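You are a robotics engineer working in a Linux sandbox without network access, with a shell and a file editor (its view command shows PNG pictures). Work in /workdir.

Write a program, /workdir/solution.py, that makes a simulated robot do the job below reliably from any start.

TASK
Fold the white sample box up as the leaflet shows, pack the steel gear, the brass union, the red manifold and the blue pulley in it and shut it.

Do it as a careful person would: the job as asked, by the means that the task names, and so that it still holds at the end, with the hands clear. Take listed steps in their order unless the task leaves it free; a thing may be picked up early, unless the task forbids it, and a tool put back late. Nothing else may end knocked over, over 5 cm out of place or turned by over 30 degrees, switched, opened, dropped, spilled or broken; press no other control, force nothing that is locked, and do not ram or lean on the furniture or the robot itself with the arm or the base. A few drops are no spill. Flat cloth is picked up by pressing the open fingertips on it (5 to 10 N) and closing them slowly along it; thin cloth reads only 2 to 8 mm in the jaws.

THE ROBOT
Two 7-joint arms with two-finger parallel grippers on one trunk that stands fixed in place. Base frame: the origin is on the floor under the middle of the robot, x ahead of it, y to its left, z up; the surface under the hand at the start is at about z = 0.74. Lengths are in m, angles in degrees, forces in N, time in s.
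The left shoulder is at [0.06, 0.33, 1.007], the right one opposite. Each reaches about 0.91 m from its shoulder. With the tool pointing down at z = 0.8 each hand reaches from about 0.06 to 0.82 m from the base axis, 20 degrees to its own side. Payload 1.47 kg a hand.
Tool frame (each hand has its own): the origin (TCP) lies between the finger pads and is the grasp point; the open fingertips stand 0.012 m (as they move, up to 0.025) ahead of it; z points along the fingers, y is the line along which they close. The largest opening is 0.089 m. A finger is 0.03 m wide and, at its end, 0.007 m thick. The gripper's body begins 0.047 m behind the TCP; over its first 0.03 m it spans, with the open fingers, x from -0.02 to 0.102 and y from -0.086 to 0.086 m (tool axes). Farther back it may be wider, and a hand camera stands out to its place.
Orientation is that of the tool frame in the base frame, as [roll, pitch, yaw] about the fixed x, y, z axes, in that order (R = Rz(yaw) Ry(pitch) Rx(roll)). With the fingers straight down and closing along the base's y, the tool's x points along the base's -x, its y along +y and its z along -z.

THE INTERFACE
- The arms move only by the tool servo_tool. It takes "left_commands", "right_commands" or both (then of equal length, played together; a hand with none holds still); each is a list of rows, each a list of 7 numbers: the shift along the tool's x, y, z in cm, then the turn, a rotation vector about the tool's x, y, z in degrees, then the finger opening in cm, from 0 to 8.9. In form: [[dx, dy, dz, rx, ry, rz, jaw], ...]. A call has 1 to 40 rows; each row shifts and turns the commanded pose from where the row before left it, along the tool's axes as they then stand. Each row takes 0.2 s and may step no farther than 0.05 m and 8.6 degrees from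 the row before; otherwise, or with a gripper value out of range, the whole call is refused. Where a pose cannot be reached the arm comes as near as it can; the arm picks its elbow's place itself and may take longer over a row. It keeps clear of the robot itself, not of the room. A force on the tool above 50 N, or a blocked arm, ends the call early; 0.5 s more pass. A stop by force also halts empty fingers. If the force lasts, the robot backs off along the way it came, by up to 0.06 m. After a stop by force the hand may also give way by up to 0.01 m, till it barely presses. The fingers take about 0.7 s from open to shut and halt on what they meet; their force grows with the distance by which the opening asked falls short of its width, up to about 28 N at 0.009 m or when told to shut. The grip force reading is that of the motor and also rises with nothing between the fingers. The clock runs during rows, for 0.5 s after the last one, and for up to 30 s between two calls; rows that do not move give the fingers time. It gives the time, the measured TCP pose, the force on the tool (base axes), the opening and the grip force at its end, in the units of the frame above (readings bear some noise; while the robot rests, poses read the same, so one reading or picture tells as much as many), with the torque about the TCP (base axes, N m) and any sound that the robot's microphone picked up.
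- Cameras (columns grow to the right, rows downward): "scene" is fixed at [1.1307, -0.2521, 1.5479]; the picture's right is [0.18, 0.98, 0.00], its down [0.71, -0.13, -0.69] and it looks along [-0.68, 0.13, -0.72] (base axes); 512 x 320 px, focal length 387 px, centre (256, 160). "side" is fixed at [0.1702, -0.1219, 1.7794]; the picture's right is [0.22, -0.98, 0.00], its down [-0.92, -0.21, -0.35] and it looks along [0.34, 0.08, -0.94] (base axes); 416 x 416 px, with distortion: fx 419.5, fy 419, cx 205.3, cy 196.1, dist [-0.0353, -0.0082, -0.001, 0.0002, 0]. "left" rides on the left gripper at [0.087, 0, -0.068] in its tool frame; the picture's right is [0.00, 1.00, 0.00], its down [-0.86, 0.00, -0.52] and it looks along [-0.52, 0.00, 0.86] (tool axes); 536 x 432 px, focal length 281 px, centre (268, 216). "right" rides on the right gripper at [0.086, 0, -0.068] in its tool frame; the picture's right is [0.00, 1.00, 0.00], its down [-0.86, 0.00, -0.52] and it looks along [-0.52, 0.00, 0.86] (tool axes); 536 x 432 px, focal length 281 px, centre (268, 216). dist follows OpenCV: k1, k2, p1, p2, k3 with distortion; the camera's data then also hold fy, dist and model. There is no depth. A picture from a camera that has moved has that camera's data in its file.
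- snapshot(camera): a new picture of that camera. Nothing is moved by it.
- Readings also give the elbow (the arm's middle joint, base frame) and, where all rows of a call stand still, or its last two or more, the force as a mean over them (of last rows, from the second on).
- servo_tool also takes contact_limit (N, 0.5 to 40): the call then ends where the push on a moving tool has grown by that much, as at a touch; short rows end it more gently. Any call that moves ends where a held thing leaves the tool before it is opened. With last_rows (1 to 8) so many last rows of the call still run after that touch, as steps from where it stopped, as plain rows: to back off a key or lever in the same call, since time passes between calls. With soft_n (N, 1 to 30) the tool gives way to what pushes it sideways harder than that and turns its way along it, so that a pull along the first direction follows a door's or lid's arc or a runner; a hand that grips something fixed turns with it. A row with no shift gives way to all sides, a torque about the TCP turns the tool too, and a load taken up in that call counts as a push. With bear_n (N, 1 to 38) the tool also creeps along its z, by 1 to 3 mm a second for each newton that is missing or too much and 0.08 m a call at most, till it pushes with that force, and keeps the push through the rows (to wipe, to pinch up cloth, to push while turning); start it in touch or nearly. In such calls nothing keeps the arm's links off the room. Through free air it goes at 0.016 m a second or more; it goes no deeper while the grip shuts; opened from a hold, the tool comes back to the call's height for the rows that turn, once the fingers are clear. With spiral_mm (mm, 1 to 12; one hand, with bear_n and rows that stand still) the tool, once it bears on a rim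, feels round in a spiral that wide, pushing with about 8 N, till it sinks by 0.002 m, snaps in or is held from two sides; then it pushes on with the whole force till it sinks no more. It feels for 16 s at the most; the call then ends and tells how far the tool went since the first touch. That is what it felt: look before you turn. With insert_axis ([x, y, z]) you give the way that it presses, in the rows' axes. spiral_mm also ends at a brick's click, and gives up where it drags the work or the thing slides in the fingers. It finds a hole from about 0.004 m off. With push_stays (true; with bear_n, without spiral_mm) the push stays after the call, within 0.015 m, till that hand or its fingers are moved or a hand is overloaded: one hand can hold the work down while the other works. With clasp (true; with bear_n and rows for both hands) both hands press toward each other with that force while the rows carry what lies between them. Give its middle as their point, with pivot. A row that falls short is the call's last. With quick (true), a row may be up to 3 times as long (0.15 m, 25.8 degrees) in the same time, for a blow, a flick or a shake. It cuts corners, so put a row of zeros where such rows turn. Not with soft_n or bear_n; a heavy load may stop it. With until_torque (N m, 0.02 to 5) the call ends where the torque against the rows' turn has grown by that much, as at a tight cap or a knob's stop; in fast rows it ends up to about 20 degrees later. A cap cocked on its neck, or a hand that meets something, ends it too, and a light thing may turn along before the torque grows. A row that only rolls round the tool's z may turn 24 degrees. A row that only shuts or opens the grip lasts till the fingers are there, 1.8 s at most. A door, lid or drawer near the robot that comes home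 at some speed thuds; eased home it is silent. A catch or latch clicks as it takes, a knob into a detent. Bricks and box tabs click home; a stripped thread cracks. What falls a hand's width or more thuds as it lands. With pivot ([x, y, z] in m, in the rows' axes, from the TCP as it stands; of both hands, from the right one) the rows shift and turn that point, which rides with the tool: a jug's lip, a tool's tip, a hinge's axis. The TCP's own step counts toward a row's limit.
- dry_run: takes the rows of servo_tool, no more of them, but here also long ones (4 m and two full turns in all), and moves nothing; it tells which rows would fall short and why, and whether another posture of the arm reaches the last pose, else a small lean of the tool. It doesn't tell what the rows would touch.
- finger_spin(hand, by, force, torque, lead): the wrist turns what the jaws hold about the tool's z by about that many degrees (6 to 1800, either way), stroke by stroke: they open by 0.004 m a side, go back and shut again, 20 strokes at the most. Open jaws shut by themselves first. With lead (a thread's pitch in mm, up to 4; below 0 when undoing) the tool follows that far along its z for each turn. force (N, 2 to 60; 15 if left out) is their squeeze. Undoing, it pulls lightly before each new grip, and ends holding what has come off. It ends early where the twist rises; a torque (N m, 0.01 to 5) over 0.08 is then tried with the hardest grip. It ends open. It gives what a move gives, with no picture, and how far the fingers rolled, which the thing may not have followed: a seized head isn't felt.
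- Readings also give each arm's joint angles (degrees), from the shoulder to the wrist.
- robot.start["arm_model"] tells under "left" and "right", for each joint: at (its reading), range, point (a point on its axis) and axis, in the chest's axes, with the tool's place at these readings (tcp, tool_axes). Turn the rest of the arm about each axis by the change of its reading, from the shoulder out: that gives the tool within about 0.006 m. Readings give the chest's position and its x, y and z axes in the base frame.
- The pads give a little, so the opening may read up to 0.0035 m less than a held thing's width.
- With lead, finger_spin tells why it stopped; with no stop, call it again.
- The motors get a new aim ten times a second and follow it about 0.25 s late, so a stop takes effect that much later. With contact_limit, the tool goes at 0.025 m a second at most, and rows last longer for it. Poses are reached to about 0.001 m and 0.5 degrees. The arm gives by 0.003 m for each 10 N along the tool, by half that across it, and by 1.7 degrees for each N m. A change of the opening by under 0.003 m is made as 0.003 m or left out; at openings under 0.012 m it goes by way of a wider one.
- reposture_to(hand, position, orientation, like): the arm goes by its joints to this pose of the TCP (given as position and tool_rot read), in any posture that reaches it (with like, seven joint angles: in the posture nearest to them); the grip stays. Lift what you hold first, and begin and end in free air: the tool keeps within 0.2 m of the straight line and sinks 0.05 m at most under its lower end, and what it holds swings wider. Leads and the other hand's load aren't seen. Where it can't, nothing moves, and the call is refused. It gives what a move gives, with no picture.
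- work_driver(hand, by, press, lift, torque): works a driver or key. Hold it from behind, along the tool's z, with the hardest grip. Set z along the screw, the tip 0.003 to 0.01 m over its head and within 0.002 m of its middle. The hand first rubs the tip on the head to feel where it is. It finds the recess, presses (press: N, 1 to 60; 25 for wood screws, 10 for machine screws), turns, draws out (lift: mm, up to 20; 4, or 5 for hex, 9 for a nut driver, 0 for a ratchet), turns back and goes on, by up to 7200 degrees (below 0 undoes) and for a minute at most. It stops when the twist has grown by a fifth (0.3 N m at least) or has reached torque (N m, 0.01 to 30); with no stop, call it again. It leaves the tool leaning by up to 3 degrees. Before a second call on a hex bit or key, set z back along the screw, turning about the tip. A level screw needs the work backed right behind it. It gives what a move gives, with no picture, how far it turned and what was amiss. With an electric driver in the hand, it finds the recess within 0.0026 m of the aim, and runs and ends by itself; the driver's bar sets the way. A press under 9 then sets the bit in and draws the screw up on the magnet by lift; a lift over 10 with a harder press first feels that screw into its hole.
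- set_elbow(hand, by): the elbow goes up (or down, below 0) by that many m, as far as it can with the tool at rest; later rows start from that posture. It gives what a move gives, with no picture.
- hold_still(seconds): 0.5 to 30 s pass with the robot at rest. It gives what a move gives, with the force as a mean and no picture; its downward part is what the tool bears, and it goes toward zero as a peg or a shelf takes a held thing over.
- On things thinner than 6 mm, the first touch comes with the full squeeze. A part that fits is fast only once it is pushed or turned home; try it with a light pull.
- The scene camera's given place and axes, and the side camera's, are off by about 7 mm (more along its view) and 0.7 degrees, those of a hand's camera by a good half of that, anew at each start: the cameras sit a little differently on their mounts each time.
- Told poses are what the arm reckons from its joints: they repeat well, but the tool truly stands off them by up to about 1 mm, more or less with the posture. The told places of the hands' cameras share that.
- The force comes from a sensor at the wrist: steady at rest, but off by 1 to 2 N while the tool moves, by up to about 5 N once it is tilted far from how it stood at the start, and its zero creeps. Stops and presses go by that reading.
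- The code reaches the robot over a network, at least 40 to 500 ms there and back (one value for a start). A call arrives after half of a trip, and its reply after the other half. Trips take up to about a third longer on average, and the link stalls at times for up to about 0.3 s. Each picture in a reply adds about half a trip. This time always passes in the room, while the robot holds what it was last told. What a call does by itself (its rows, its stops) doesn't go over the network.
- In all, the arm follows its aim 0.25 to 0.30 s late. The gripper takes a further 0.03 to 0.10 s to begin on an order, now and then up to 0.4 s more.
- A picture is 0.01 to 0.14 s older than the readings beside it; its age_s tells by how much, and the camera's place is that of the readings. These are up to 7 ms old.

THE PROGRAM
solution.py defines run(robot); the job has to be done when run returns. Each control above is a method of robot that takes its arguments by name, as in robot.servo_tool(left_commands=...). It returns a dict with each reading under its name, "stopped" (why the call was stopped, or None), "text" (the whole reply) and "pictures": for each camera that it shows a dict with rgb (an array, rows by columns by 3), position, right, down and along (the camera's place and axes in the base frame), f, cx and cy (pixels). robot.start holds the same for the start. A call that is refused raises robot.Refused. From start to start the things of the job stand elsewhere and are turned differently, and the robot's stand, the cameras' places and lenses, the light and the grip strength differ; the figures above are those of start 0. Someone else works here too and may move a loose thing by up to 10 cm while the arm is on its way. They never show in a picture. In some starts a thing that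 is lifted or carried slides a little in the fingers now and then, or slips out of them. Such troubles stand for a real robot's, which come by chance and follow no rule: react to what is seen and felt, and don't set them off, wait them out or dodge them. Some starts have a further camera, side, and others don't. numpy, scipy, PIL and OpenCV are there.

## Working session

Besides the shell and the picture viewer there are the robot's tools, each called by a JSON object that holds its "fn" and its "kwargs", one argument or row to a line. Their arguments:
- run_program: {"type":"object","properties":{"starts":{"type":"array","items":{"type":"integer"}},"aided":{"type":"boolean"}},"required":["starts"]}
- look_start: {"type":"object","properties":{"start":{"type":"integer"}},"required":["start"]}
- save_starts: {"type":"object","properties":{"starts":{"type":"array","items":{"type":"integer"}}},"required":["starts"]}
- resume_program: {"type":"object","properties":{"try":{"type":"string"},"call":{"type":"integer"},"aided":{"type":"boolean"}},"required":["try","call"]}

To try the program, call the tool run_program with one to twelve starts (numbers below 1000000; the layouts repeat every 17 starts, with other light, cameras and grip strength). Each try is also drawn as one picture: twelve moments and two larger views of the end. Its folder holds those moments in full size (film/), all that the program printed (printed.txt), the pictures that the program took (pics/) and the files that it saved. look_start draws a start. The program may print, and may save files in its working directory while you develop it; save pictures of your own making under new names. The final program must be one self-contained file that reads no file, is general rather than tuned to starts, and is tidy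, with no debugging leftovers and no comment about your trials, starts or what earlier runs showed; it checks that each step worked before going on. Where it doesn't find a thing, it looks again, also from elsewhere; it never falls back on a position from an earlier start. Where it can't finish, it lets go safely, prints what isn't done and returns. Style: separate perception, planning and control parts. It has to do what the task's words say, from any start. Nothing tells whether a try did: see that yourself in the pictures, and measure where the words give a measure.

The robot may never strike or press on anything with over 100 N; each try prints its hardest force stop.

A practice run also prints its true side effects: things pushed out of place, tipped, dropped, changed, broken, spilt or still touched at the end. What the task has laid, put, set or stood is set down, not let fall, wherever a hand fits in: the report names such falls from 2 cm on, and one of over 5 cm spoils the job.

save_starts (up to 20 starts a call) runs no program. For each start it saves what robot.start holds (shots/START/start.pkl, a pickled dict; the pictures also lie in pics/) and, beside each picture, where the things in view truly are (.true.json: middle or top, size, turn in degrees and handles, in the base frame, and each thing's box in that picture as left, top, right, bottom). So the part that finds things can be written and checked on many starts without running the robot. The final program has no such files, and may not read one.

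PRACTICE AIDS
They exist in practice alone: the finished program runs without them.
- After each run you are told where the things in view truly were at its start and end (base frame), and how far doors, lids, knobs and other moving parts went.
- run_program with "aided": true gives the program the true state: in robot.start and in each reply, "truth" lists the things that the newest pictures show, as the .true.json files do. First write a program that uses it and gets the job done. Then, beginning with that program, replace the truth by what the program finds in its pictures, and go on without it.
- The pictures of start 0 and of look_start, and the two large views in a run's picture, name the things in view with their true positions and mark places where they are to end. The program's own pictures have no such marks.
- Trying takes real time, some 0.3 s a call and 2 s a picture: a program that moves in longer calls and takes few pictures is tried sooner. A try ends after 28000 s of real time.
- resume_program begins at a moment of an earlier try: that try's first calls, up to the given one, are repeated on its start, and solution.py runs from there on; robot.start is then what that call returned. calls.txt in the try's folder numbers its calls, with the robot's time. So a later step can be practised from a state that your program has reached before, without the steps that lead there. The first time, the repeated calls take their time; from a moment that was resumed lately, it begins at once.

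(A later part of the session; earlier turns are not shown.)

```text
truly, at the end (base frame, m): white sample box middle [0.456, 0.117, 0.742], turned -1.0 degrees; steel gear middle [0.403, -0.376, 0.748], turned -107.0 degrees; white sample box inside top [0.456, 0.119, 0.743], turned -1.0 degrees; brass union middle [0.449, -0.226, 0.751], turned -96.0 degrees; red manifold middle [0.565, -0.138, 0.749], turned 96.0 degrees; blue pulley middle [0.338, -0.272, 0.749], turned -23.0 degrees; white sample box wall top middle [0.455, 0.024, 0.793], turned to 89.1 degrees (shut 90.0, open 0.0); white sample box right front ear middle [0.517, 0.023, 0.767], turned to 89.6 degrees (shut 90.0, open 0.0); white sample box front wall middle [0.455, 0.021, 0.767], turned to 89.4 degrees (shut 90.0, open 0.0); white sample box inner wall middle [0.455, 0.028, 0.768], turned to 90.1 degrees (shut 90.0, open 0.0); white sample box right lid wing middle [0.544, 0.359, 0.761], turned to 96.0 degrees (shut 90.0, open 0.0); white sample box lid flap middle [0.461, 0.469, 0.742], turned to 0.1 degrees (shut 90.0, open 0.0); white sample box left front ear middle [0.393, 0.025, 0.767], turned to 89.6 degrees (shut 90.0, open 0.0); white sample box lid middle [0.459, 0.357, 0.741], turned to 0.0 degrees (shut 90.0, open 0.0); white sample box right side middle [0.548, 0.116, 0.767], turned to 90.0 degrees (shut 90.0, open 0.0); white sample box left lid wing middle [0.352, 0.361, 0.742], turned to 0.2 degrees (shut 90.0, open 0.0)
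truly, parts that move: white sample box left side turns from 90 (shut) to 0 (open) degrees: 0 at the start, 0 to 157.6 on the way, 90.2 at the end; white sample box left front ear turns from 90 (shut) to 0 (open) degrees: -0 at the start, -68.1 to 167.4 on the way, 89.6 at the end; white sample box front wall turns from 90 (shut) to 0 (open) degrees: -0 at the start, -0 to 90.5 on the way, 89.4 at the end; white sample box wall top turns from 90 (shut) to 0 (open) degrees: -0 at the start, -0 to 98.3 on the way, 89.1 at the end; white sample box inner wall turns from 90 (shut) to 0 (open) degrees: 0 at the start, 0 to 108.4 on the way, 90.1 at the end; white sample box left back ear turns from 90 (shut) to 0 (open) degrees: 0 at the start, -68 to 161.5 on the way, 84.1 at the end; white sample box back wall turns from 90 (shut) to 0 (open) degrees: -0 at the start, -0.1 to -0 on the way, -0 at the end; white sample box right side turns from 90 (shut) to 0 (open) degrees: 0 at the start, 0 to 158.4 on the way, 90 at the end
folding the near wing: stopped in row 9 (right hand): the arm was blocked (hand on something outside); the commanded pose is now the measured one
folding the near wing: stopped in row 9 (right hand): the arm was blocked (hand on something outside); the commanded pose is now the measured one
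folding the near wing: stopped in row 8 (right hand): the arm was blocked (hand on something outside); the commanded pose is now the measured one
folding the near wing: stopped in row 9 (right hand): the arm was blocked (hand on something outside); the commanded pose is now the measured one
folding the near wing: stopped in row 9 (right hand): the arm was blocked (hand on something outside); the commanded pose is now the measured one
Stopped: folding the near wing did not work. Not done: creasing the wings and the flap, lifting the lid, packing the parts, shutting the lid.
t 618 calls 303 real 966 NS~90 NFE=90 FW=89 WT=89 IW=90 NBE~84 fS=90 fFE=90 fBE~81 fW=96

start 5: the program ran to its end; ended at 845 s after 421 calls; force stops 0; side effects: none; picture: runs/043_start5/film.png
truly, at the start (base frame, m): white sample box middle [0.559, 0.054, 0.741], turned -26.0 degrees; steel gear middle [0.712, -0.144, 0.748], turned 33.0 degrees; white sample box inside top [0.559, 0.056, 0.743], turned -26.0 degrees; brass union middle [0.513, -0.237, 0.751], turned 50.0 degrees; red manifold middle [0.594, -0.3, 0.749], turned 147.0 degrees; blue pulley middle [0.405, -0.247, 0.749], turned 106.0 degrees; white sample box left side middle [0.453, 0.105, 0.741], turned to 0.0 degrees (shut 90.0, open 0.0); white sample box left front ear middle [0.4, -0.005, 0.741], turned to 0.0 degrees (shut 90.0, open 0.0); white sample box left back ear middle [0.507, 0.215, 0.741], turned to 0.0 degrees (shut 90.0, open 0.0); white sample box front wall middle [0.505, -0.056, 0.741], turned to 0.0 degrees (shut 90.0, open 0.0); white sample box back wall middle [0.612, 0.164, 0.741], turned to 0.0 degrees (shut 90.0, open 0.0); white sample box wall top middle [0.493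, -0.082, 0.741], turned to 0.0 degrees (shut 90.0, open 0.0); white sample box inner wall middle [0.48, -0.107, 0.741], turned to 0.0 degrees (shut 90.0, open 0.0); white sample box right side middle [0.664, 0.003, 0.741], turned to 0.0 degrees (shut 90.0, open 0.0); white sample box left lid wing middle [0.569, 0.319, 0.741], turned to 0.0 degrees (shut 90.0, open 0.0); white sample box right front ear middle [0.61, -0.107, 0.741], turned to -0.0 degrees (shut 90.0, open 0.0)
truly, at the end (base frame, m): white sample box middle [0.548, 0.04, 0.742], turned -1.0 degrees; steel gear middle [0.712, -0.144, 0.748], turned 33.0 degrees; white sample box inside top [0.548, 0.042, 0.743], turned -1.0 degrees; brass union middle [0.513, -0.237, 0.751], turned 50.0 degrees; red manifold middle [0.594, -0.3, 0.749], turned 147.0 degrees; blue pulley middle [0.405, -0.247, 0.749], turned 106.0 degrees; white sample box right front ear middle [0.61, -0.057, 0.769], turned to 85.3 degrees (shut 90.0, open 0.0); white sample box inner wall middle [0.545, -0.137, 0.754], turned to 4.2 degrees (shut 90.0, open 0.0); white sample box left front ear middle [0.456, -0.081, 0.767], turned to -2.1 degrees (shut 90.0, open 0.0); white sample box wall top middle [0.545, -0.111, 0.743], turned to 18.4 degrees (shut 90.0, open 0.0); white sample box front wall middle [0.546, -0.082, 0.742], turned to 0.5 degrees (shut 90.0, open 0.0); white sample box lid flap middle [0.554, 0.392, 0.742], turned to 0.0 degrees (shut 90.0, open 0.0); white sample box lid middle [0.552, 0.279, 0.741], turned to 0.0 degrees (shut 90.0, open 0.0); white sample box left side middle [0.46, 0.042, 0.767], turned to 97.1 degrees (shut 90.0, open 0.0); white sample box right side middle [0.641, 0.038, 0.767], turned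 to 86.2 degrees (shut 90.0, open 0.0); white sample box left lid wing middle [0.445, 0.285, 0.742], turned to 0.1 degrees (shut 90.0, open 0.0)
truly, parts that move: white sample box left side turns from 90 (shut) to 0 (open) degrees: 0 at the start, 0 to 161.9 on the way, 97.1 at the end; white sample box left front ear turns from 90 (shut) to 0 (open) degrees: 0 at the start, -78.9 to 0 on the way, -2.1 at the end; white sample box left back ear turns from 90 (shut) to 0 (open) degrees: 0 at the start, -78.9 to 0 on the way, -3.8 at the end; white sample box front wall turns from 90 (shut) to 0 (open) degrees: 0 at the start, 0 to 2.3 on the way, 0.5 at the end; white sample box back wall turns from 90 (shut) to 0 (open) degrees: 0 at the start, 0 to 0.3 on the way, -0 at the end; white sample box wall top turns from 90 (shut) to 0 (open) degrees: 0 at the start, 0 to 37.4 on the way, 18.4 at the end; white sample box inner wall turns from 90 (shut) to 0 (open) degrees: 0 at the start, 0 to 19 on the way, 4.2 at the end; white sample box right side turns from 90 (shut) to 0 (open) degrees: 0 at the start, 0 to 158.1 on the way, 86.2 at the end
Stopped: locking the front wall did not work. Not done: locking the front wall, creasing the wings and the flap, lifting the lid, packing the parts, shutting the lid.
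t 844 calls 421 real 1522 NS=97 NFE=-2 NBE~-4 WT=18 IW=4 fS=86 fFE=85 fBE~84

start 0: the program ran to its end; ended at 766 s after 377 calls; force stops 0; side effects: none; picture: runs/043_start0/film.png
truly, at the start (base frame, m): white sample box middle [0.447, 0.0, 0.741], turned -10.0 degrees; steel gear middle [0.616, -0.354, 0.748], turned -10.0 degrees; white sample box inside top [0.447, 0.002, 0.743], turned -10.0 degrees; brass union middle [0.467, -0.336, 0.751], turned -12.0 degrees; red manifold middle [0.684, -0.426, 0.749], turned 4.0 degrees; blue pulley middle [0.608, -0.245, 0.749], turned -15.0 degrees; white sample box back wall middle [0.467, 0.121, 0.741], turned to -0.0 degrees (shut 90.0, open 0.0); white sample box right side middle [0.562, -0.02, 0.741], turned to 0.0 degrees (shut 90.0, open 0.0); white sample box left side middle [0.331, 0.02, 0.741], turned to 0.0 degrees (shut 90.0, open 0.0); white sample box front wall middle [0.426, -0.12, 0.741], turned to -0.0 degrees (shut 90.0, open 0.0); white sample box right back ear middle [0.583, 0.1, 0.741], turned to 0.0 degrees (shut 90.0, open 0.0); white sample box left back ear middle [0.352, 0.14, 0.741], turned to 0.0 degrees (shut 90.0, open 0.0); white sample box wall top middle [0.421, -0.149, 0.741], turned to -0.0 degrees (shut 90.0, open 0.0); white sample box right front ear middle [0.541, -0.14, 0.741], turned to -0.0 degrees (shut 90.0, open 0.0); white sample box left front ear middle [0.311, -0.1, 0.741], turned to -0.0 degrees (shut 90.0, open 0.0); white sample box inner wall middle [0.416, -0.177, 0.741], turned to -0.0 degrees (shut 90.0, open 0.0)
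truly, at the end (base frame, m): white sample box middle [0.516, 0.074, 0.742], turned -3.0 degrees; steel gear middle [0.616, -0.354, 0.748], turned -10.0 degrees; white sample box inside top [0.516, 0.076, 0.743], turned -3.0 degrees; brass union middle [0.467, -0.336, 0.751], turned -12.0 degrees; red manifold middle [0.684, -0.426, 0.749], turned 4.0 degrees; blue pulley middle [0.608, -0.245, 0.749], turned -15.0 degrees; white sample box wall top middle [0.51, -0.019, 0.793], turned to 88.8 degrees (shut 90.0, open 0.0); white sample box right front ear middle [0.572, -0.022, 0.767], turned to 89.6 degrees (shut 90.0, open 0.0); white sample box front wall middle [0.51, -0.022, 0.767], turned to 89.4 degrees (shut 90.0, open 0.0); white sample box inner wall middle [0.511, -0.015, 0.768], turned to 90.4 degrees (shut 90.0, open 0.0); white sample box right lid wing middle [0.614, 0.312, 0.761], turned to 98.4 degrees (shut 90.0, open 0.0); white sample box lid flap middle [0.536, 0.426, 0.742], turned to 0.1 degrees (shut 90.0, open 0.0); white sample box left front ear middle [0.448, -0.015, 0.767], turned to 89.6 degrees (shut 90.0, open 0.0); white sample box right side middle [0.607, 0.069, 0.767], turned to 90.4 degrees (shut 90.0, open 0.0); white sample box lid middle [0.53, 0.313, 0.741], turned to 0.0 degrees (shut 90.0, open 0.0); white sample box left side middle [0.425, 0.08, 0.767], turned to 90.4 degrees (shut 90.0, open 0.0)
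truly, parts that move: white sample box back wall turns from 90 (shut) to 0 (open) degrees: -0 at the start, -0.1 to -0 on the way, -0 at the end; white sample box right side turns from 90 (shut) to 0 (open) degrees: 0 at the start, 0 to 158.7 on the way, 90.4 at the end; white sample box left side turns from 90 (shut) to 0 (open) degrees: 0 at the start, 0 to 157.4 on the way, 90.4 at the end; white sample box front wall turns from 90 (shut) to 0 (open) degrees: -0 at the start, -0 to 90.5 on the way, 89.4 at the end; white sample box right back ear turns from 90 (shut) to 0 (open) degrees: 0 at the start, -71.6 to 157.7 on the way, 82.4 at the end; white sample box left back ear turns from 90 (shut) to 0 (open) degrees: 0 at the start, -67.4 to 161.7 on the way, 84.7 at the end; white sample box wall top turns from 90 (shut) to 0 (open) degrees: -0 at the start, -0 to 97.9 on the way, 88.8 at the end; white sample box right front ear turns from 90 (shut) to 0 (open) degrees: -0 at the start, -71.6 to 164.8 on the way, 89.6 at the end
folding the far side: the pad slid off the edge of the far side
folding the far side: the pad slid off the edge of the far side
locking the front wall: injected
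folding the far wing: the pad slid off the edge of the far wing
folding the near wing: stopped in row 8 (right hand): the arm was blocked (hand on something outside); the commanded pose is now the measured one
folding the near wing: stopped in row 8 (right hand): the arm was blocked (hand on something outside); the commanded pose is now the measured one
folding the near wing: stopped in row 8 (right hand): the arm was blocked (hand on something outside); the commanded pose is now the measured one
folding the near wing: stopped in row 8 (right hand): the arm was blocked (hand on something outside); the commanded pose is now the measured one
folding the near wing: the right hand does not get to its place
Stopped: folding the near wing did not work. Not done: creasing the wings and the flap, lifting the lid, packing the parts, shutting the lid.
t 766 calls 377 real 1311 fS=90 NS=90 FW=89 fBE~82 NBE~85 WT=89 fFE=90 NFE=90 IW=90 fW=98

start 1: the program ran to its end; ended at 633 s after 293 calls; force stops 0; side effects: none; picture: runs/043_start1/film.png
truly, at the start (base frame, m): white sample box middle [0.539, 0.033, 0.741], turned 34.0 degrees; steel gear middle [0.395, -0.298, 0.748], turned 150.0 degrees; white sample box inside top [0.538, 0.034, 0.743], turned 34.0 degrees; brass union middle [0.646, -0.25, 0.751], turned 138.0 degrees; red manifold middle [0.302, -0.17, 0.749], turned -170.0 degrees; blue pulley middle [0.498, -0.231, 0.749], turned -21.0 degrees; white sample box left back ear middle [0.374, 0.068, 0.741], turned to 0.0 degrees (shut 90.0, open 0.0); white sample box left side middle [0.442, -0.033, 0.741], turned to 0.0 degrees (shut 90.0, open 0.0); white sample box back wall middle [0.47, 0.134, 0.741], turned to -0.0 degrees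 (shut 90.0, open 0.0); white sample box left lid wing middle [0.314, 0.173, 0.741], turned to 0.0 degrees (shut 90.0, open 0.0); white sample box lid middle [0.404, 0.231, 0.741], turned to 0.0 degrees (shut 90.0, open 0.0); white sample box left front ear middle [0.511, -0.135, 0.741], turned to -0.0 degrees (shut 90.0, open 0.0); white sample box right back ear middle [0.567, 0.199, 0.741], turned to 0.0 degrees (shut 90.0, open 0.0); white sample box front wall middle [0.607, -0.069, 0.741], turned to -0.0 degrees (shut 90.0, open 0.0); white sample box right side middle [0.636, 0.098, 0.741], turned to 0.0 degrees (shut 90.0, open 0.0); white sample box right lid wing middle [0.491, 0.294, 0.741], turned to 0.0 degrees (shut 90.0, open 0.0)
truly, at the end (base frame, m): white sample box middle [0.507, 0.086, 0.742], turned 0.0 degrees; steel gear middle [0.395, -0.298, 0.748], turned 150.0 degrees; white sample box inside top [0.507, 0.088, 0.743], turned 0.0 degrees; brass union middle [0.646, -0.25, 0.751], turned 138.0 degrees; red manifold middle [0.302, -0.17, 0.749], turned -170.0 degrees; blue pulley middle [0.498, -0.231, 0.749], turned -21.0 degrees; white sample box wall top middle [0.507, -0.007, 0.793], turned to 89.2 degrees (shut 90.0, open 0.0); white sample box right front ear middle [0.569, -0.007, 0.767], turned to 89.6 degrees (shut 90.0, open 0.0); white sample box front wall middle [0.507, -0.011, 0.767], turned to 89.4 degrees (shut 90.0, open 0.0); white sample box inner wall middle [0.507, -0.004, 0.767], turned to 90.0 degrees (shut 90.0, open 0.0); white sample box right lid wing middle [0.591, 0.329, 0.761], turned to 99.2 degrees (shut 90.0, open 0.0); white sample box lid flap middle [0.507, 0.438, 0.742], turned to 0.0 degrees (shut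 90.0, open 0.0); white sample box left front ear middle [0.445, -0.007, 0.767], turned to 89.6 degrees (shut 90.0, open 0.0); white sample box lid middle [0.507, 0.325, 0.741], turned to 0.0 degrees (shut 90.0, open 0.0); white sample box right side middle [0.598, 0.086, 0.767], turned to 90.2 degrees (shut 90.0, open 0.0); white sample box left side middle [0.416, 0.086, 0.767], turned to 90.4 degrees (shut 90.0, open 0.0)
truly, parts that move: white sample box left back ear turns from 90 (shut) to 0 (open) degrees: 0 at the start, -61.2 to 162.3 on the way, 87.6 at the end; white sample box left side turns from 90 (shut) to 0 (open) degrees: 0 at the start, 0 to 155.5 on the way, 90.4 at the end; white sample box back wall turns from 90 (shut) to 0 (open) degrees: -0 at the start, -0.1 to -0 on the way, -0 at the end; white sample box left lid wing turns from 90 (shut) to 0 (open) degrees: 0 at the start, 0 to 0.2 on the way, 0.2 at the end; white sample box lid turns from 90 (shut) to 0 (open) degrees: 0 at the start, 0 to 0.1 on the way, 0 at the end; white sample box left front ear turns from 90 (shut) to 0 (open) degrees: -0 at the start, -61.2 to 164.5 on the way, 89.6 at the end; white sample box right back ear turns from 90 (shut) to 0 (open) degrees: 0 at the start, -71.1 to 153.8 on the way, 80.4 at the end; white sample box front wall turns from 90 (shut) to 0 (open) degrees: -0 at the start, -0 to 90.6 on the way, 89.4 at the end
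folding the near wing: stopped in row 9 (right hand): the arm was blocked (hand on something outside); the commanded pose is now the measured one
folding the near wing: stopped in row 9 (right hand): the arm was blocked (hand on something outside); the commanded pose is now the measured one
folding the near wing: stopped in row 9 (right hand): the arm was blocked (hand on something outside); the commanded pose is now the measured one
folding the near wing: the right hand does not get to its place
folding the near wing: the right hand does not get to its place
Stopped: folding the near wing did not work. Not done: creasing the wings and the flap, lifting the lid, packing the parts, shutting the lid.
t 632 calls 293 real 981 NBE~88 NS=90 NFE=90 fBE~80 FW=89 fS=90 fW=99 IW=90 WT=89 fFE=90

start 3: the program ran to its end; ended at 752 s after 393 calls; force stops 0; side effects: none; picture: runs/043_start3/film.png
truly, at the start (base frame, m): white sample box middle [0.591, 0.085, 0.741], turned 28.0 degrees; steel gear middle [0.799, -0.221, 0.748], turned -155.0 degrees; white sample box inside top [0.59, 0.086, 0.743], turned 28.0 degrees; brass union middle [0.7, -0.169, 0.751], turned -33.0 degrees; red manifold middle [0.622, -0.206, 0.749], turned 117.0 degrees; blue pulley middle [0.463, -0.246, 0.749], turned -156.0 degrees; white sample box left back ear middle [0.431, 0.138, 0.741], turned to 0.0 degrees (shut 90.0, open 0.0); white sample box left side middle [0.487, 0.03, 0.741], turned to 0.0 degrees (shut 90.0, open 0.0); white sample box back wall middle [0.534, 0.193, 0.741], turned to 0.0 degrees (shut 90.0, open 0.0); white sample box left lid wing middle [0.383, 0.249, 0.741], turned to 0.0 degrees (shut 90.0, open 0.0); white sample box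 lid middle [0.479, 0.296, 0.741], turned to 0.0 degrees (shut 90.0, open 0.0); white sample box left front ear middle [0.545, -0.078, 0.741], turned to -0.0 degrees (shut 90.0, open 0.0); white sample box right back ear middle [0.637, 0.247, 0.741], turned to 0.0 degrees (shut 90.0, open 0.0); white sample box front wall middle [0.648, -0.023, 0.741], turned to -0.0 degrees (shut 90.0, open 0.0); white sample box right side middle [0.694, 0.139, 0.741], turned to 0.0 degrees (shut 90.0, open 0.0); white sample box right lid wing middle [0.572, 0.349, 0.741], turned to 0.0 degrees (shut 90.0, open 0.0)
truly, at the end (base frame, m): white sample box middle [0.549, 0.025, 0.742], turned -1.0 degrees; steel gear middle [0.799, -0.221, 0.748], turned -155.0 degrees; white sample box inside top [0.549, 0.026, 0.743], turned -1.0 degrees; brass union middle [0.674, -0.301, 0.751], turned -33.0 degrees; red manifold middle [0.574, -0.275, 0.749], turned 117.0 degrees; blue pulley middle [0.476, -0.325, 0.749], turned -156.0 degrees; white sample box right back ear middle [0.613, 0.121, 0.767], turned to 82.1 degrees (shut 90.0, open 0.0); white sample box back wall middle [0.551, 0.147, 0.741], turned to -0.0 degrees (shut 90.0, open 0.0); white sample box right lid wing middle [0.636, 0.267, 0.761], turned to 97.7 degrees (shut 90.0, open 0.0); white sample box left back ear middle [0.487, 0.122, 0.767], turned to 83.0 degrees (shut 90.0, open 0.0); white sample box left lid wing middle [0.445, 0.268, 0.742], turned to 0.2 degrees (shut 90.0, open 0.0); white sample box lid middle [0.552, 0.264, 0.741], turned to -0.0 degrees (shut 90.0, open 0.0); white sample box lid flap middle [0.553, 0.376, 0.742], turned to 0.1 degrees (shut 90.0, open 0.0); white sample box right side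 middle [0.641, 0.024, 0.767], turned to 90.2 degrees (shut 90.0, open 0.0); white sample box left side middle [0.458, 0.025, 0.767], turned to 90.0 degrees (shut 90.0, open 0.0); white sample box wall top middle [0.549, -0.069, 0.792], turned to 94.0 degrees (shut 90.0, open 0.0)
truly, parts that move: white sample box left back ear turns from 90 (shut) to 0 (open) degrees: 0 at the start, -68 to 159.2 on the way, 83 at the end; white sample box left side turns from 90 (shut) to 0 (open) degrees: 0 at the start, 0 to 157.6 on the way, 90 at the end; white sample box back wall turns from 90 (shut) to 0 (open) degrees: 0 at the start, -0.1 to 0.1 on the way, -0 at the end; white sample box left lid wing turns from 90 (shut) to 0 (open) degrees: 0 at the start, 0 to 0.2 on the way, 0.2 at the end; white sample box lid turns from 90 (shut) to 0 (open) degrees: 0 at the start, 0 to 0.1 on the way, -0 at the end; white sample box left front ear turns from 90 (shut) to 0 (open) degrees: -0 at the start, -68.1 to 167.3 on the way, 89.6 at the end; white sample box right back ear turns from 90 (shut) to 0 (open) degrees: 0 at the start, -71.1 to 157.7 on the way, 82.1 at the end; white sample box front wall turns from 90 (shut) to 0 (open) degrees: -0 at the start, -0 to 90.5 on the way, 89.5 at the end
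folding the near wing: stopped in row 8 (right hand): the arm was blocked (hand on something outside); the commanded pose is now the measured one
folding the near wing: stopped in row 8 (right hand): the arm was blocked (hand on something outside); the commanded pose is now the measured one
folding the near wing: stopped in row 8 (right hand): the arm was blocked (hand on something outside); the commanded pose is now the measured one
folding the near wing: stopped in row 8 (right hand): the arm was blocked (hand on something outside); the commanded pose is now the measured one
folding the near wing: the right hand finds nothing to hold down
Stopped: the left hand does not get to its place. Not done: creasing the wings and the flap, lifting the lid, packing the parts, shutting the lid.
t 752 calls 393 real 1184 NBE=83 NS=90 NFE~90 fBE=82 FW~90 fS=90 fW=98 IW~85 WT=94 fFE~90

start 4: the program ran to its end; ended at 627 s after 285 calls; force stops 0; side effects: none; picture: runs/043_start4/film.png
truly, at the start (base frame, m): white sample box middle [0.446, -0.032, 0.741], turned 21.0 degrees; steel gear middle [0.405, -0.238, 0.748], turned -130.0 degrees; white sample box inside top [0.445, -0.03, 0.743], turned 21.0 degrees; brass union middle [0.708, -0.285, 0.751], turned -56.0 degrees; red manifold middle [0.592, -0.387, 0.749], turned -7.0 degrees; blue pulley middle [0.387, -0.321, 0.749], turned 1.0 degrees; white sample box back wall middle [0.402, 0.082, 0.741], turned to -0.0 degrees (shut 90.0, open 0.0); white sample box right back ear middle [0.511, 0.124, 0.741], turned to 0.0 degrees (shut 90.0, open 0.0); white sample box right side middle [0.555, 0.01, 0.741], turned to 0.0 degrees (shut 90.0, open 0.0); white sample box lid middle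 [0.36, 0.191, 0.741], turned to 0.0 degrees (shut 90.0, open 0.0); white sample box left back ear middle [0.293, 0.04, 0.741], turned to 0.0 degrees (shut 90.0, open 0.0); white sample box right lid wing middle [0.459, 0.233, 0.741], turned to 0.0 degrees (shut 90.0, open 0.0); white sample box left side middle [0.336, -0.074, 0.741], turned to 0.0 degrees (shut 90.0, open 0.0); white sample box front wall middle [0.489, -0.146, 0.741], turned to -0.0 degrees (shut 90.0, open 0.0); white sample box right front ear middle [0.599, -0.105, 0.741], turned to -0.0 degrees (shut 90.0, open 0.0); white sample box left lid wing middle [0.259, 0.156, 0.741], turned to 0.0 degrees (shut 90.0, open 0.0)
truly, at the end (base frame, m): white sample box middle [0.512, 0.081, 0.742], turned 1.0 degrees; steel gear middle [0.405, -0.238, 0.748], turned -130.0 degrees; white sample box inside top [0.512, 0.082, 0.743], turned 1.0 degrees; brass union middle [0.708, -0.285, 0.751], turned -56.0 degrees; red manifold middle [0.592, -0.387, 0.749], turned -7.0 degrees; blue pulley middle [0.387, -0.321, 0.749], turned 1.0 degrees; white sample box wall top middle [0.513, -0.013, 0.793], turned to 89.0 degrees (shut 90.0, open 0.0); white sample box right front ear middle [0.576, -0.012, 0.767], turned to 89.6 degrees (shut 90.0, open 0.0); white sample box front wall middle [0.513, -0.016, 0.767], turned to 89.4 degrees (shut 90.0, open 0.0); white sample box inner wall middle [0.513, -0.009, 0.768], turned to 90.2 degrees (shut 90.0, open 0.0); white sample box right lid wing middle [0.593, 0.325, 0.761], turned to 96.5 degrees (shut 90.0, open 0.0); white sample box lid flap middle [0.507, 0.432, 0.742], turned to 0.0 degrees (shut 90.0, open 0.0); white sample box left front ear middle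 [0.451, -0.014, 0.767], turned to 89.6 degrees (shut 90.0, open 0.0); white sample box lid middle [0.509, 0.32, 0.741], turned to 0.0 degrees (shut 90.0, open 0.0); white sample box right side middle [0.604, 0.082, 0.767], turned to 90.0 degrees (shut 90.0, open 0.0); leaflet middle [0.804, 0.037, 0.873], turned -85.0 degrees
truly, parts that move: white sample box back wall turns from 90 (shut) to 0 (open) degrees: -0 at the start, -0.1 to -0 on the way, -0 at the end; white sample box right back ear turns from 90 (shut) to 0 (open) degrees: 0 at the start, -71.4 to 159.3 on the way, 83.7 at the end; white sample box right side turns from 90 (shut) to 0 (open) degrees: 0 at the start, 0 to 158.7 on the way, 90 at the end; white sample box lid turns from 90 (shut) to 0 (open) degrees: 0 at the start, 0 to 0.1 on the way, 0 at the end; white sample box left back ear turns from 90 (shut) to 0 (open) degrees: 0 at the start, -68 to 160 on the way, 84 at the end; white sample box right lid wing turns from 90 (shut) to 0 (open) degrees: 0 at the start, 0 to 161.4 on the way, 96.5 at the end; white sample box left side turns from 90 (shut) to 0 (open) degrees: 0 at the start, 0 to 157.6 on the way, 90 at the end; white sample box front wall turns from 90 (shut) to 0 (open) degrees: -0 at the start, -0 to 90.5 on the way, 89.4 at the end
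folding the near wing: stopped in row 9 (right hand): the arm was blocked (hand on something outside); the commanded pose is now the measured one
folding the near wing: stopped in row 8 (right hand): the arm was blocked (hand on something outside); the commanded pose is now the measured one
folding the near wing: stopped in row 9 (right hand): the arm was blocked (hand on something outside); the commanded pose is now the measured one
folding the near wing: stopped in row 8 (right hand): the arm was blocked (hand on something outside); the commanded pose is now the measured one
folding the near wing: stopped in row 8 (right hand): the arm was blocked (hand on something outside); the commanded pose is now the measured one
Stopped: folding the near wing did not work. Not done: creasing the wings and the flap, lifting the lid, packing the parts, shutting the lid.
t 626 calls 285 real 999 fBE~84 fS=90 NBE~84 fW=96 NS~90 FW=89 fFE=90 IW=90 WT=89 NFE=90

start 6: the program ran to its end; ended at 51 s after 14 calls; force stops 0; side effects: none; picture: runs/043_start6/film.png
truly, at the start (base frame, m): white sample box middle [0.599, 0.055, 0.741], turned -25.0 degrees; steel gear middle [0.618, -0.234, 0.748], turned -103.0 degrees; white sample box inside top [0.6, 0.056, 0.743], turned -25.0 degrees; brass union middle [0.588, -0.387, 0.751], turned -127.0 degrees; red manifold middle [0.528, -0.29, 0.749], turned 93.0 degrees; blue pulley middle [0.669, -0.316, 0.749], turned -5.0 degrees; white sample box left front ear middle [0.442, -0.008, 0.741], turned to -0.0 degrees (shut 90.0, open 0.0); white sample box left side middle [0.493, 0.103, 0.741], turned to 0.0 degrees (shut 90.0, open 0.0); white sample box front wall middle [0.549, -0.056, 0.741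], turned to -0.0 degrees (shut 90.0, open 0.0); white sample box wall top middle [0.537, -0.083, 0.741], turned to -0.0 degrees (shut 90.0, open 0.0); white sample box inner wall middle [0.525, -0.109, 0.741], turned to 0.0 degrees (shut 90.0, open 0.0); white sample box left back ear middle [0.544, 0.214, 0.741], turned to 0.0 degrees (shut 90.0, open 0.0); white sample box back wall middle [0.65, 0.166, 0.741], turned to -0.0 degrees (shut 90.0, open 0.0); white sample box right front ear middle [0.655, -0.105, 0.741], turned to -0.0 degrees (shut 90.0, open 0.0)
truly, at the end (base frame, m): white sample box middle [0.599, 0.055, 0.741], turned -25.0 degrees; steel gear middle [0.618, -0.234, 0.748], turned -103.0 degrees; white sample box inside top [0.6, 0.056, 0.743], turned -25.0 degrees; brass union middle [0.588, -0.387, 0.751], turned -127.0 degrees; red manifold middle [0.528, -0.29, 0.749], turned 93.0 degrees; blue pulley middle [0.669, -0.316, 0.749], turned -5.0 degrees; white sample box lid flap middle [0.746, 0.375, 0.741], turned to 0.0 degrees (shut 90.0, open 0.0); white sample box lid middle [0.699, 0.272, 0.741], turned to 0.0 degrees (shut 90.0, open 0.0); white sample box left lid wing middle [0.603, 0.32, 0.741], turned to 0.0 degrees (shut 90.0, open 0.0); white sample box right lid wing middle [0.798, 0.231, 0.741], turned to 0.0 degrees (shut 90.0, open 0.0); white sample box inner wall middle [0.525, -0.109, 0.741], turned to 0.0 degrees (shut 90.0, open 0.0); white sample box wall top middle [0.537, -0.083, 0.741], turned to -0.0 degrees (shut 90.0, open 0.0); white sample box front wall middle [0.549, -0.056, 0.741], turned to -0.0 degrees (shut 90.0, open 0.0); white sample box back wall middle [0.65, 0.166, 0.741], turned to -0.0 degrees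 (shut 90.0, open 0.0); white sample box right front ear middle [0.655, -0.105, 0.741], turned to -0.0 degrees (shut 90.0, open 0.0); white sample box left front ear middle [0.442, -0.008, 0.741], turned to -0.0 degrees (shut 90.0, open 0.0)
truly, parts that move: white sample box left front ear turns from 90 (shut) to 0 (open) degrees: -0 at the start, -0 to -0 on the way, -0 at the end; white sample box left side turns from 90 (shut) to 0 (open) degrees: 0 at the start, 0 to 0 on the way, 0 at the end; white sample box front wall turns from 90 (shut) to 0 (open) degrees: -0 at the start, -0 to -0 on the way, -0 at the end; white sample box wall top turns from 90 (shut) to 0 (open) degrees: -0 at the start, -0 to -0 on the way, -0 at the end; white sample box inner wall turns from 90 (shut) to 0 (open) degrees: 0 at the start, 0 to 0 on the way, 0 at the end; white sample box left back ear turns from 90 (shut) to 0 (open) degrees: 0 at the start, 0 to 0 on the way, 0 at the end; white sample box back wall turns from 90 (shut) to 0 (open) degrees: -0 at the start, -0 to -0 on the way, -0 at the end; white sample box right front ear turns from 90 (shut) to 0 (open) degrees: -0 at the start, -0 to -0 on the way, -0 at the end
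Stopped: the left hand does not get to its place. Not done: laying the blank ready, folding the sides up, turning the ears in, locking the front wall, creasing the wings and the flap, lifting the lid, packing the parts, shutting the lid.
t 51 calls 14 real 109

start 7: the program ran to its end; ended at 684 s after 354 calls; force stops 0; side effects: none; picture: runs/043_start7/film.png
truly, at the start (base frame, m): white sample box middle [0.574, -0.013, 0.741], turned 26.0 degrees; steel gear middle [0.734, -0.262, 0.748], turned -72.0 degrees; white sample box inside top [0.573, -0.011, 0.743], turned 26.0 degrees; brass union middle [0.637, -0.296, 0.751], turned -88.0 degrees; red manifold middle [0.609, -0.378, 0.749], turned 74.0 degrees; blue pulley middle [0.507, -0.343, 0.749], turned -134.0 degrees; white sample box left back ear middle [0.415, 0.044, 0.741], turned to 0.0 degrees (shut 90.0, open 0.0); white sample box left lid wing middle [0.371, 0.157, 0.741], turned to 0.0 degrees (shut 90.0, open 0.0); white sample box left side middle [0.469, -0.065, 0.741], turned to 0.0 degrees (shut 90.0, open 0.0); white sample box back wall middle [0.52, 0.097, 0.741], turned to -0.0 degrees (shut 90.0, open 0.0); white sample box lid middle [0.468, 0.202, 0.741], turned to 0.0 degrees (shut 90.0, open 0.0); white sample box left front ear middle [0.524, -0.175, 0.741], turned to -0.0 degrees (shut 90.0, open 0.0); white sample box right back ear middle [0.625, 0.148, 0.741], turned to 0.0 degrees (shut 90.0, open 0.0); white sample box lid flap middle [0.418, 0.302, 0.741], turned to 0.0 degrees (shut 90.0, open 0.0); white sample box right lid wing middle [0.563, 0.252, 0.741], turned to 0.0 degrees (shut 90.0, open 0.0); white sample box right side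 middle [0.679, 0.039, 0.741], turned to 0.0 degrees (shut 90.0, open 0.0)
truly, at the end (base frame, m): white sample box middle [0.55, 0.03, 0.742], turned -1.0 degrees; steel gear middle [0.734, -0.262, 0.748], turned -72.0 degrees; brass union middle [0.637, -0.296, 0.751], turned -88.0 degrees; red manifold middle [0.609, -0.378, 0.749], turned 74.0 degrees; blue pulley middle [0.507, -0.343, 0.749], turned -134.0 degrees; white sample box right back ear middle [0.615, 0.126, 0.767], turned to 81.6 degrees (shut 90.0, open 0.0); white sample box right lid wing middle [0.639, 0.271, 0.761], turned to 98.0 degrees (shut 90.0, open 0.0); white sample box back wall middle [0.552, 0.153, 0.742], turned to -0.0 degrees (shut 90.0, open 0.0); white sample box lid middle [0.554, 0.269, 0.741], turned to 0.0 degrees (shut 90.0, open 0.0); white sample box left lid wing middle [0.447, 0.275, 0.742], turned to 0.2 degrees (shut 90.0, open 0.0); white sample box left back ear middle [0.489, 0.126, 0.767], turned to 87.1 degrees (shut 90.0, open 0.0); white sample box lid flap middle [0.557, 0.382, 0.742], turned to 0.0 degrees (shut 90.0, open 0.0); white sample box right side middle [0.641, 0.028, 0.767], turned to 90.0 degrees (shut 90.0, open 0.0); white sample box left side middle [0.458, 0.032, 0.767], turned to 90.1 degrees (shut 90.0, open 0.0); white sample box wall top middle [0.548, -0.063, 0.793], turned to 89.6 degrees (shut 90.0, open 0.0); white sample box inner wall middle [0.548, -0.059, 0.767], turned to 89.6 degrees (shut 90.0, open 0.0)
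truly, parts that move: white sample box left back ear turns from 90 (shut) to 0 (open) degrees: 0 at the start, -67.1 to 161.2 on the way, 87.1 at the end; white sample box left lid wing turns from 90 (shut) to 0 (open) degrees: 0 at the start, 0 to 0.2 on the way, 0.2 at the end; white sample box left side turns from 90 (shut) to 0 (open) degrees: 0 at the start, 0 to 157.3 on the way, 90.1 at the end; white sample box back wall turns from 90 (shut) to 0 (open) degrees: -0 at the start, -0.1 to -0 on the way, -0 at the end; white sample box lid turns from 90 (shut) to 0 (open) degrees: 0 at the start, -0.1 to 0.1 on the way, 0 at the end; white sample box left front ear turns from 90 (shut) to 0 (open) degrees: -0 at the start, -67.1 to 165 on the way, 89.6 at the end; white sample box right back ear turns from 90 (shut) to 0 (open) degrees: 0 at the start, -72.5 to 157.6 on the way, 81.6 at the end; white sample box lid flap turns from 90 (shut) to 0 (open) degrees: 0 at the start, 0 to 0 on the way, 0 at the end
folding the near wing: stopped in row 7 (right hand): the arm was blocked (hand on something outside); the commanded pose is now the measured one
folding the near wing: stopped in row 8 (right hand): the arm was blocked (hand on something outside); the commanded pose is now the measured one
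folding the near wing: stopped in row 8 (right hand): the arm was blocked (hand on something outside); the commanded pose is now the measured one
folding the near wing: stopped in row 8 (right hand): the arm was blocked (hand on something outside); the commanded pose is now the measured one
folding the near wing: stopped in row 8 (right hand): the arm was blocked (hand on something outside); the commanded pose is now the measured one
Stopped: the left hand does not get to its place. Not done: creasing the wings and the flap, lifting the lid, packing the parts, shutting the lid.
t 684 calls 354 real 1061 NBE=87 NS=90 NFE~90 fBE=82 fW=98 fS=90 WT=90 IW~90 FW~89 fFE~90

start 10: the program ran to its end; ended at 820 s after 402 calls; force stops 0; side effects: none; picture: runs/043_start10/film.png
truly, at the start (base frame, m): white sample box middle [0.515, 0.129, 0.741], turned -15.0 degrees; steel gear middle [0.734, -0.241, 0.748], turned -74.0 degrees; white sample box inside top [0.515, 0.131, 0.743], turned -15.0 degrees; brass union middle [0.619, -0.251, 0.751], turned 117.0 degrees; red manifold middle [0.48, -0.192, 0.749], turned -81.0 degrees; blue pulley middle [0.464, -0.348, 0.749], turned -131.0 degrees; white sample box inner wall middle [0.468, -0.044, 0.741], turned to -0.0 degrees (shut 90.0, open 0.0); white sample box left side middle [0.401, 0.159, 0.741], turned to 0.0 degrees (shut 90.0, open 0.0); white sample box wall top middle [0.475, -0.017, 0.741], turned to -0.0 degrees (shut 90.0, open 0.0); white sample box left front ear middle [0.37, 0.041, 0.741], turned to -0.0 degrees (shut 90.0, open 0.0); white sample box front wall middle [0.483, 0.011, 0.741], turned to -0.0 degrees (shut 90.0, open 0.0); white sample box left back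 ear middle [0.433, 0.277, 0.741], turned to 0.0 degrees (shut 90.0, open 0.0); white sample box back wall middle [0.546, 0.247, 0.741], turned to -0.0 degrees (shut 90.0, open 0.0); white sample box right side middle [0.628, 0.099, 0.741], turned to 0.0 degrees (shut 90.0, open 0.0); white sample box right front ear middle [0.596, -0.02, 0.741], turned to -0.0 degrees (shut 90.0, open 0.0); white sample box right back ear middle [0.659, 0.216, 0.741], turned to 0.0 degrees (shut 90.0, open 0.0)
truly, at the end (base frame, m): white sample box middle [0.565, 0.043, 0.742], turned -2.0 degrees; steel gear middle [0.734, -0.241, 0.748], turned -74.0 degrees; white sample box inside top [0.565, 0.045, 0.743], turned -2.0 degrees; brass union middle [0.619, -0.251, 0.751], turned 117.0 degrees; red manifold middle [0.575, -0.351, 0.749], turned -81.0 degrees; blue pulley middle [0.464, -0.348, 0.749], turned -131.0 degrees; white sample box right front ear middle [0.625, -0.055, 0.768], turned to 82.4 degrees (shut 90.0, open 0.0); white sample box inner wall middle [0.56, -0.134, 0.751], turned to 17.4 degrees (shut 90.0, open 0.0); white sample box left front ear middle [0.47, -0.076, 0.767], turned to 3.1 degrees (shut 90.0, open 0.0); white sample box wall top middle [0.561, -0.108, 0.742], turned to 2.4 degrees (shut 90.0, open 0.0); white sample box front wall middle [0.561, -0.079, 0.742], turned to 0.7 degrees (shut 90.0, open 0.0); white sample box lid flap middle [0.575, 0.395, 0.742], turned to 0.0 degrees (shut 90.0, open 0.0); white sample box lid middle [0.572, 0.283, 0.741], turned to 0.0 degrees (shut 90.0, open 0.0); white sample box left lid wing middle [0.465, 0.289, 0.742], turned to 0.1 degrees (shut 90.0, open 0.0); white sample box left side middle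 [0.472, 0.046, 0.767], turned to 86.1 degrees (shut 90.0, open 0.0); white sample box right side middle [0.657, 0.041, 0.767], turned to 88.0 degrees (shut 90.0, open 0.0)
truly, parts that move: white sample box inner wall turns from 90 (shut) to 0 (open) degrees: -0 at the start, -0 to 38.5 on the way, 17.4 at the end; white sample box left side turns from 90 (shut) to 0 (open) degrees: 0 at the start, 0 to 161.8 on the way, 86.1 at the end; white sample box wall top turns from 90 (shut) to 0 (open) degrees: -0 at the start, -0.1 to 16.3 on the way, 2.4 at the end; white sample box left front ear turns from 90 (shut) to 0 (open) degrees: -0 at the start, -78.9 to 3.4 on the way, 3.1 at the end; white sample box front wall turns from 90 (shut) to 0 (open) degrees: -0 at the start, -0 to 1.5 on the way, 0.7 at the end; white sample box left back ear turns from 90 (shut) to 0 (open) degrees: 0 at the start, -78.9 to 1.6 on the way, 1.4 at the end; white sample box back wall turns from 90 (shut) to 0 (open) degrees: -0 at the start, -0 to 0.1 on the way, -0 at the end; white sample box right side turns from 90 (shut) to 0 (open) degrees: 0 at the start, 0 to 158.3 on the way, 88 at the end
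Stopped: locking the front wall did not work. Not done: locking the front wall, creasing the wings and the flap, lifting the lid, packing the parts, shutting the lid.
t 819 calls 402 real 1346 IW=17 NS=86 WT=2 NFE=3 FW=1 NBE~1 fS=88 fFE=82 fBE~83

start 11: the program ran to its end; ended at 637 s after 307 calls; force stops 0; side effects: none; picture: runs/043_start11/film.png
truly, at the start (base frame, m): white sample box middle [0.458, 0.055, 0.741], turned -12.0 degrees; steel gear middle [0.481, -0.219, 0.748], turned -174.0 degrees; white sample box inside top [0.459, 0.056, 0.743], turned -12.0 degrees; brass union middle [0.295, -0.245, 0.751], turned 102.0 degrees; red manifold middle [0.617, -0.21, 0.749], turned -114.0 degrees; blue pulley middle [0.507, -0.312, 0.749], turned 7.0 degrees; white sample box left side middle [0.344, 0.079, 0.741], turned to 0.0 degrees (shut 90.0, open 0.0); white sample box left front ear middle [0.319, -0.041, 0.741], turned to -0.0 degrees (shut 90.0, open 0.0); white sample box front wall middle [0.434, -0.065, 0.741], turned to -0.0 degrees (shut 90.0, open 0.0); white sample box wall top middle [0.428, -0.093, 0.741], turned to -0.0 degrees (shut 90.0, open 0.0); white sample box inner wall middle [0.422, -0.121, 0.741], turned to 0.0 degrees (shut 90.0, open 0.0); white sample box left back ear middle [0.369, 0.198, 0.741], turned to 0.0 degrees (shut 90.0, open 0.0); white sample box back wall middle [0.483, 0.174, 0.741], turned to -0.0 degrees (shut 90.0, open 0.0); white sample box right side middle [0.573, 0.031, 0.741], turned to 0.0 degrees (shut 90.0, open 0.0); white sample box right front ear middle [0.548, -0.089, 0.741], turned to -0.0 degrees (shut 90.0, open 0.0); white sample box right back ear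 middle [0.598, 0.15, 0.741], turned to 0.0 degrees (shut 90.0, open 0.0)
truly, at the end (base frame, m): white sample box middle [0.499, 0.095, 0.742], turned -4.0 degrees; steel gear middle [0.481, -0.219, 0.748], turned -174.0 degrees; white sample box inside top [0.499, 0.097, 0.743], turned -4.0 degrees; brass union middle [0.295, -0.245, 0.751], turned 102.0 degrees; red manifold middle [0.617, -0.21, 0.749], turned -114.0 degrees; blue pulley middle [0.507, -0.312, 0.749], turned 7.0 degrees; white sample box wall top middle [0.493, 0.002, 0.792], turned to 94.0 degrees (shut 90.0, open 0.0); white sample box right front ear middle [0.555, -0.002, 0.767], turned to 89.6 degrees (shut 90.0, open 0.0); white sample box front wall middle [0.493, -0.001, 0.767], turned to 89.5 degrees (shut 90.0, open 0.0); white sample box inner wall middle [0.493, 0.006, 0.767], turned to 85.2 degrees (shut 90.0, open 0.0); white sample box right lid wing middle [0.599, 0.332, 0.761], turned to 96.4 degrees (shut 90.0, open 0.0); white sample box lid flap middle [0.521, 0.446, 0.742], turned to 0.1 degrees (shut 90.0, open 0.0); white sample box left front ear middle [0.431, 0.006, 0.767], turned to 89.6 degrees (shut 90.0, open 0.0); white sample box lid middle [0.514, 0.334, 0.741], turned to 0.0 degrees (shut 90.0, open 0.0); white sample box right side middle [0.59, 0.09, 0.767], turned to 90.0 degrees (shut 90.0, open 0.0); white sample box left lid wing middle [0.407, 0.344, 0.742], turned to 0.2 degrees (shut 90.0, open 0.0)
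truly, parts that move: white sample box left side turns from 90 (shut) to 0 (open) degrees: 0 at the start, 0 to 157.2 on the way, 90.1 at the end; white sample box left front ear turns from 90 (shut) to 0 (open) degrees: -0 at the start, -67 to 167.3 on the way, 89.6 at the end; white sample box front wall turns from 90 (shut) to 0 (open) degrees: -0 at the start, -0 to 90.5 on the way, 89.5 at the end; white sample box wall top turns from 90 (shut) to 0 (open) degrees: -0 at the start, -0 to 98.1 on the way, 94 at the end; white sample box inner wall turns from 90 (shut) to 0 (open) degrees: 0 at the start, 0 to 108.7 on the way, 85.2 at the end; white sample box left back ear turns from 90 (shut) to 0 (open) degrees: 0 at the start, -66.9 to 161.1 on the way, 84.5 at the end; white sample box back wall turns from 90 (shut) to 0 (open) degrees: -0 at the start, -0.1 to -0 on the way, -0 at the end; white sample box right side turns from 90 (shut) to 0 (open) degrees: 0 at the start, 0 to 158.5 on the way, 90 at the end
folding the near wing: stopped in row 8 (right hand): the arm was blocked (hand on something outside); the commanded pose is now the measured one
folding the near wing: stopped in row 9 (right hand): the arm was blocked (hand on something outside); the commanded pose is now the measured one
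folding the near wing: stopped in row 8 (right hand): the arm was blocked (hand on something outside); the commanded pose is now the measured one
folding the near wing: stopped in row 8 (right hand): the arm was blocked (hand on something outside); the commanded pose is now the measured one
folding the near wing: stopped in row 8 (right hand): the arm was blocked (hand on something outside); the commanded pose is now the measured one
Stopped: folding the near wing did not work. Not done: creasing the wings and the flap, lifting the lid, packing the parts, shutting the lid.
t 637 calls 307 real 1076 NS~90 NFE=90 FW=90 WT=94 IW=85 NBE~84 fS=90 fFE=90 fBE~84 fW=96
```

```bash
cd /workdir; cat tools/lg.sh; grep -n "near wing" runs/043_start4/log.txt | head -3; n=$(grep -n "near wing" runs/043_start4/log.txt | head -1 | cut -d: -f1); sed -n "$((n-14)),$((n+8))p" runs/043_start4/log.txt | cut -c1-260
```

```text
#!/bin/bash
# lg.sh run from to [width]: compact log lines
awk -v a=$2 -v b=$3 '{ if ($1+0>0) n=$1+0; if (n>=a && n<=b) print }' /workdir/runs/$1/log.txt | sed -E 's/STOP stopped in row [0-9]+ \((left|right) hand\): the force on the tool changed.*/TOUCH/; s/ [a-zA-Z]+~-?[0-9]+//g; s/ o[0-9-]+ s([2-9][0-9])//g' | grep -v ' snap ' | cut -c1-${4:-200}
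259:## folding the near wing: stopped in row 9 (right hand): the arm was blocked (hand on something outside); the commanded pose is now the measured one
276:## folding the near wing: stopped in row 8 (right hand): the arm was blocked (hand on something outside); the commanded pose is now the measured one
294:## folding the near wing: stopped in row 9 (right hand): the arm was blocked (hand on something outside); the commanded pose is now the measured one
217 485 travel<views_from  |l [-58.9 319.5 216.9] F[0.1 0.2 0.2] w0 o0 s44 |r [-64.4 -146.5 217.6] F[0.3 0.4 -0.4] w0 o81 s56 | 486 49 2.0 fBE~84 fS~90 NBE~84 fW=97 NS=90 FW=89 fFE=90 IW=90 WT=89 NFE=90 
218 snap left
219 snap right
   agreement 0.97
## look 486 49 1.6 err 0.1 0.3 -0.4 FW 90/89 WT 90/89 IW 90/90 fS 90/~90 fW 97/97 fBE 77/~84 fFE 90/90 NS 90/90 NBE 75/~84 NFE 90/90
220 490 travel<hover  |l [-112.5 361.2 123.9] F[0.3 0.3 -0.1] w50 o0 s19 |r [31.6 104.5 121.4] F[0.7 0.5 -0.2] w0 o167 s78 | 486 49 2.0 fBE=84 fS=90 NBE=84 fW=97 NS=90 FW~89 fFE~90 IW~90 WT=89 NFE~90 
221 492 travel<hover  |l [-113.2 251.0 103.8] F[0.3 0.3 0.1] w50 o0 s16 |r [31.8 214.5 100.6] F[0.2 0.4 -0.1] w0 o252 s60 | 486 49 2.0 fBE=84 fS=90 NBE=84 fW=97 NS=90 FW~89 fFE~90 IW~90 WT=89 NFE~90 
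222 snap left
223 snap right
   agreement 0.96
224 495 hold<crease  |r [33.0 214.9 17.1] F[-0.1 0.4 -0.4] w0 o258 s54 | 486 49 2.0 fBE=84 fS=90 NBE=84 fW=97 NS=90 FW~89 fFE~90 IW=90 WT~89 NFE~90 
225 496 touch<hold_down  |r [33.1 214.4 6.7] F[0.6 0.4 0.7] w0 o259 s52 | 486 50 2.0 fBE=84 fS=90 NBE=84 fW=96 NS=90 FW~89 fFE~90 IW=90 WT~89 NFE~90 STOP stopped in row 1 (right hand): the force on the tool changed by as much as was asked; the 
226 499 hold_down<hold  |r [33.5 214.6 4.5] F[-8.7 -10.1 34.1] w0 o259 s52 | 490 55 2.0 fBE=84 fS=90 NBE=84 fW=96 NS=90 FW~89 fFE~90 IW=90 WT~89 NFE~90 
227 502 hold_down<hold  |r [32.6 214.9 5.9] F[0.6 0.1 2.1] w0 o254 s54 | 491 55 2.0 fBE=84 fS=90 NBE=84 fW=96 NS=90 FW~89 fFE~90 IW=90 WT~89 NFE~90 STOP stopped in row 9 (right hand): the arm was blocked (hand on something outside); the comman
## folding the near wing: stopped in row 9 (right hand): the arm was blocked (hand on something outside); the commanded pose is now the measured one
228 503 withdraw<withdraw  |l [-118.9 245.6 130.0] F[0.3 0.1 0.2] w50 o0 s18 | 491 55 2.0 fBE=84 fS=90 NBE=84 fW=96 NS=90 FW~89 fFE~90 IW=90 WT~89 NFE~90 
229 505 let_go<withdraw  |r [34.1 214.9 127.8] F[0.5 0.2 -0.4] w0 o247 s62 | 490 55 2.0 fBE=84 fS=90 NBE=84 fW=96 NS=90 FW~89 fFE~90 IW~90 WT=89 NFE~90 
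230 512 travel<views_from  |l [58.5 317.0 217.4] F[-0.1 0.2 0.6] w0 o0 s68 |r [54.7 -148.1 217.1] F[0.3 0.6 -0.3] w0 o100 s58 | 490 55 2.0 fBE~84 fS=90 NBE~84 fW=96 NS~90 FW=89 fFE=90 IW=90 WT=89 NFE=90 
231 snap left
232 snap right
   agreement 0.86
## look 491 55 2.2 err 0.7 0.3 0.2 FW 90/89 WT 90/89 IW 90/90 fS 90/90 fW 98/96 fBE 77/~84 fFE 90/90 NS 90/~90 NW -5/0 NBE 75/~84 NFE 90/90
233 518 travel<hover  |l [-114.5 359.5 123.4] F[0.3 0.1 0.0] w50 o0 s19 |r [31.6 106.0 120.8] F[0.5 0.3 -0.6] w0 o158 s73 | 490 55 2.0 fBE=84 fS=90 NBE=84 fW=96 NS=90 FW~89 fFE~90 IW~90 WT=89 NFE~90 
```

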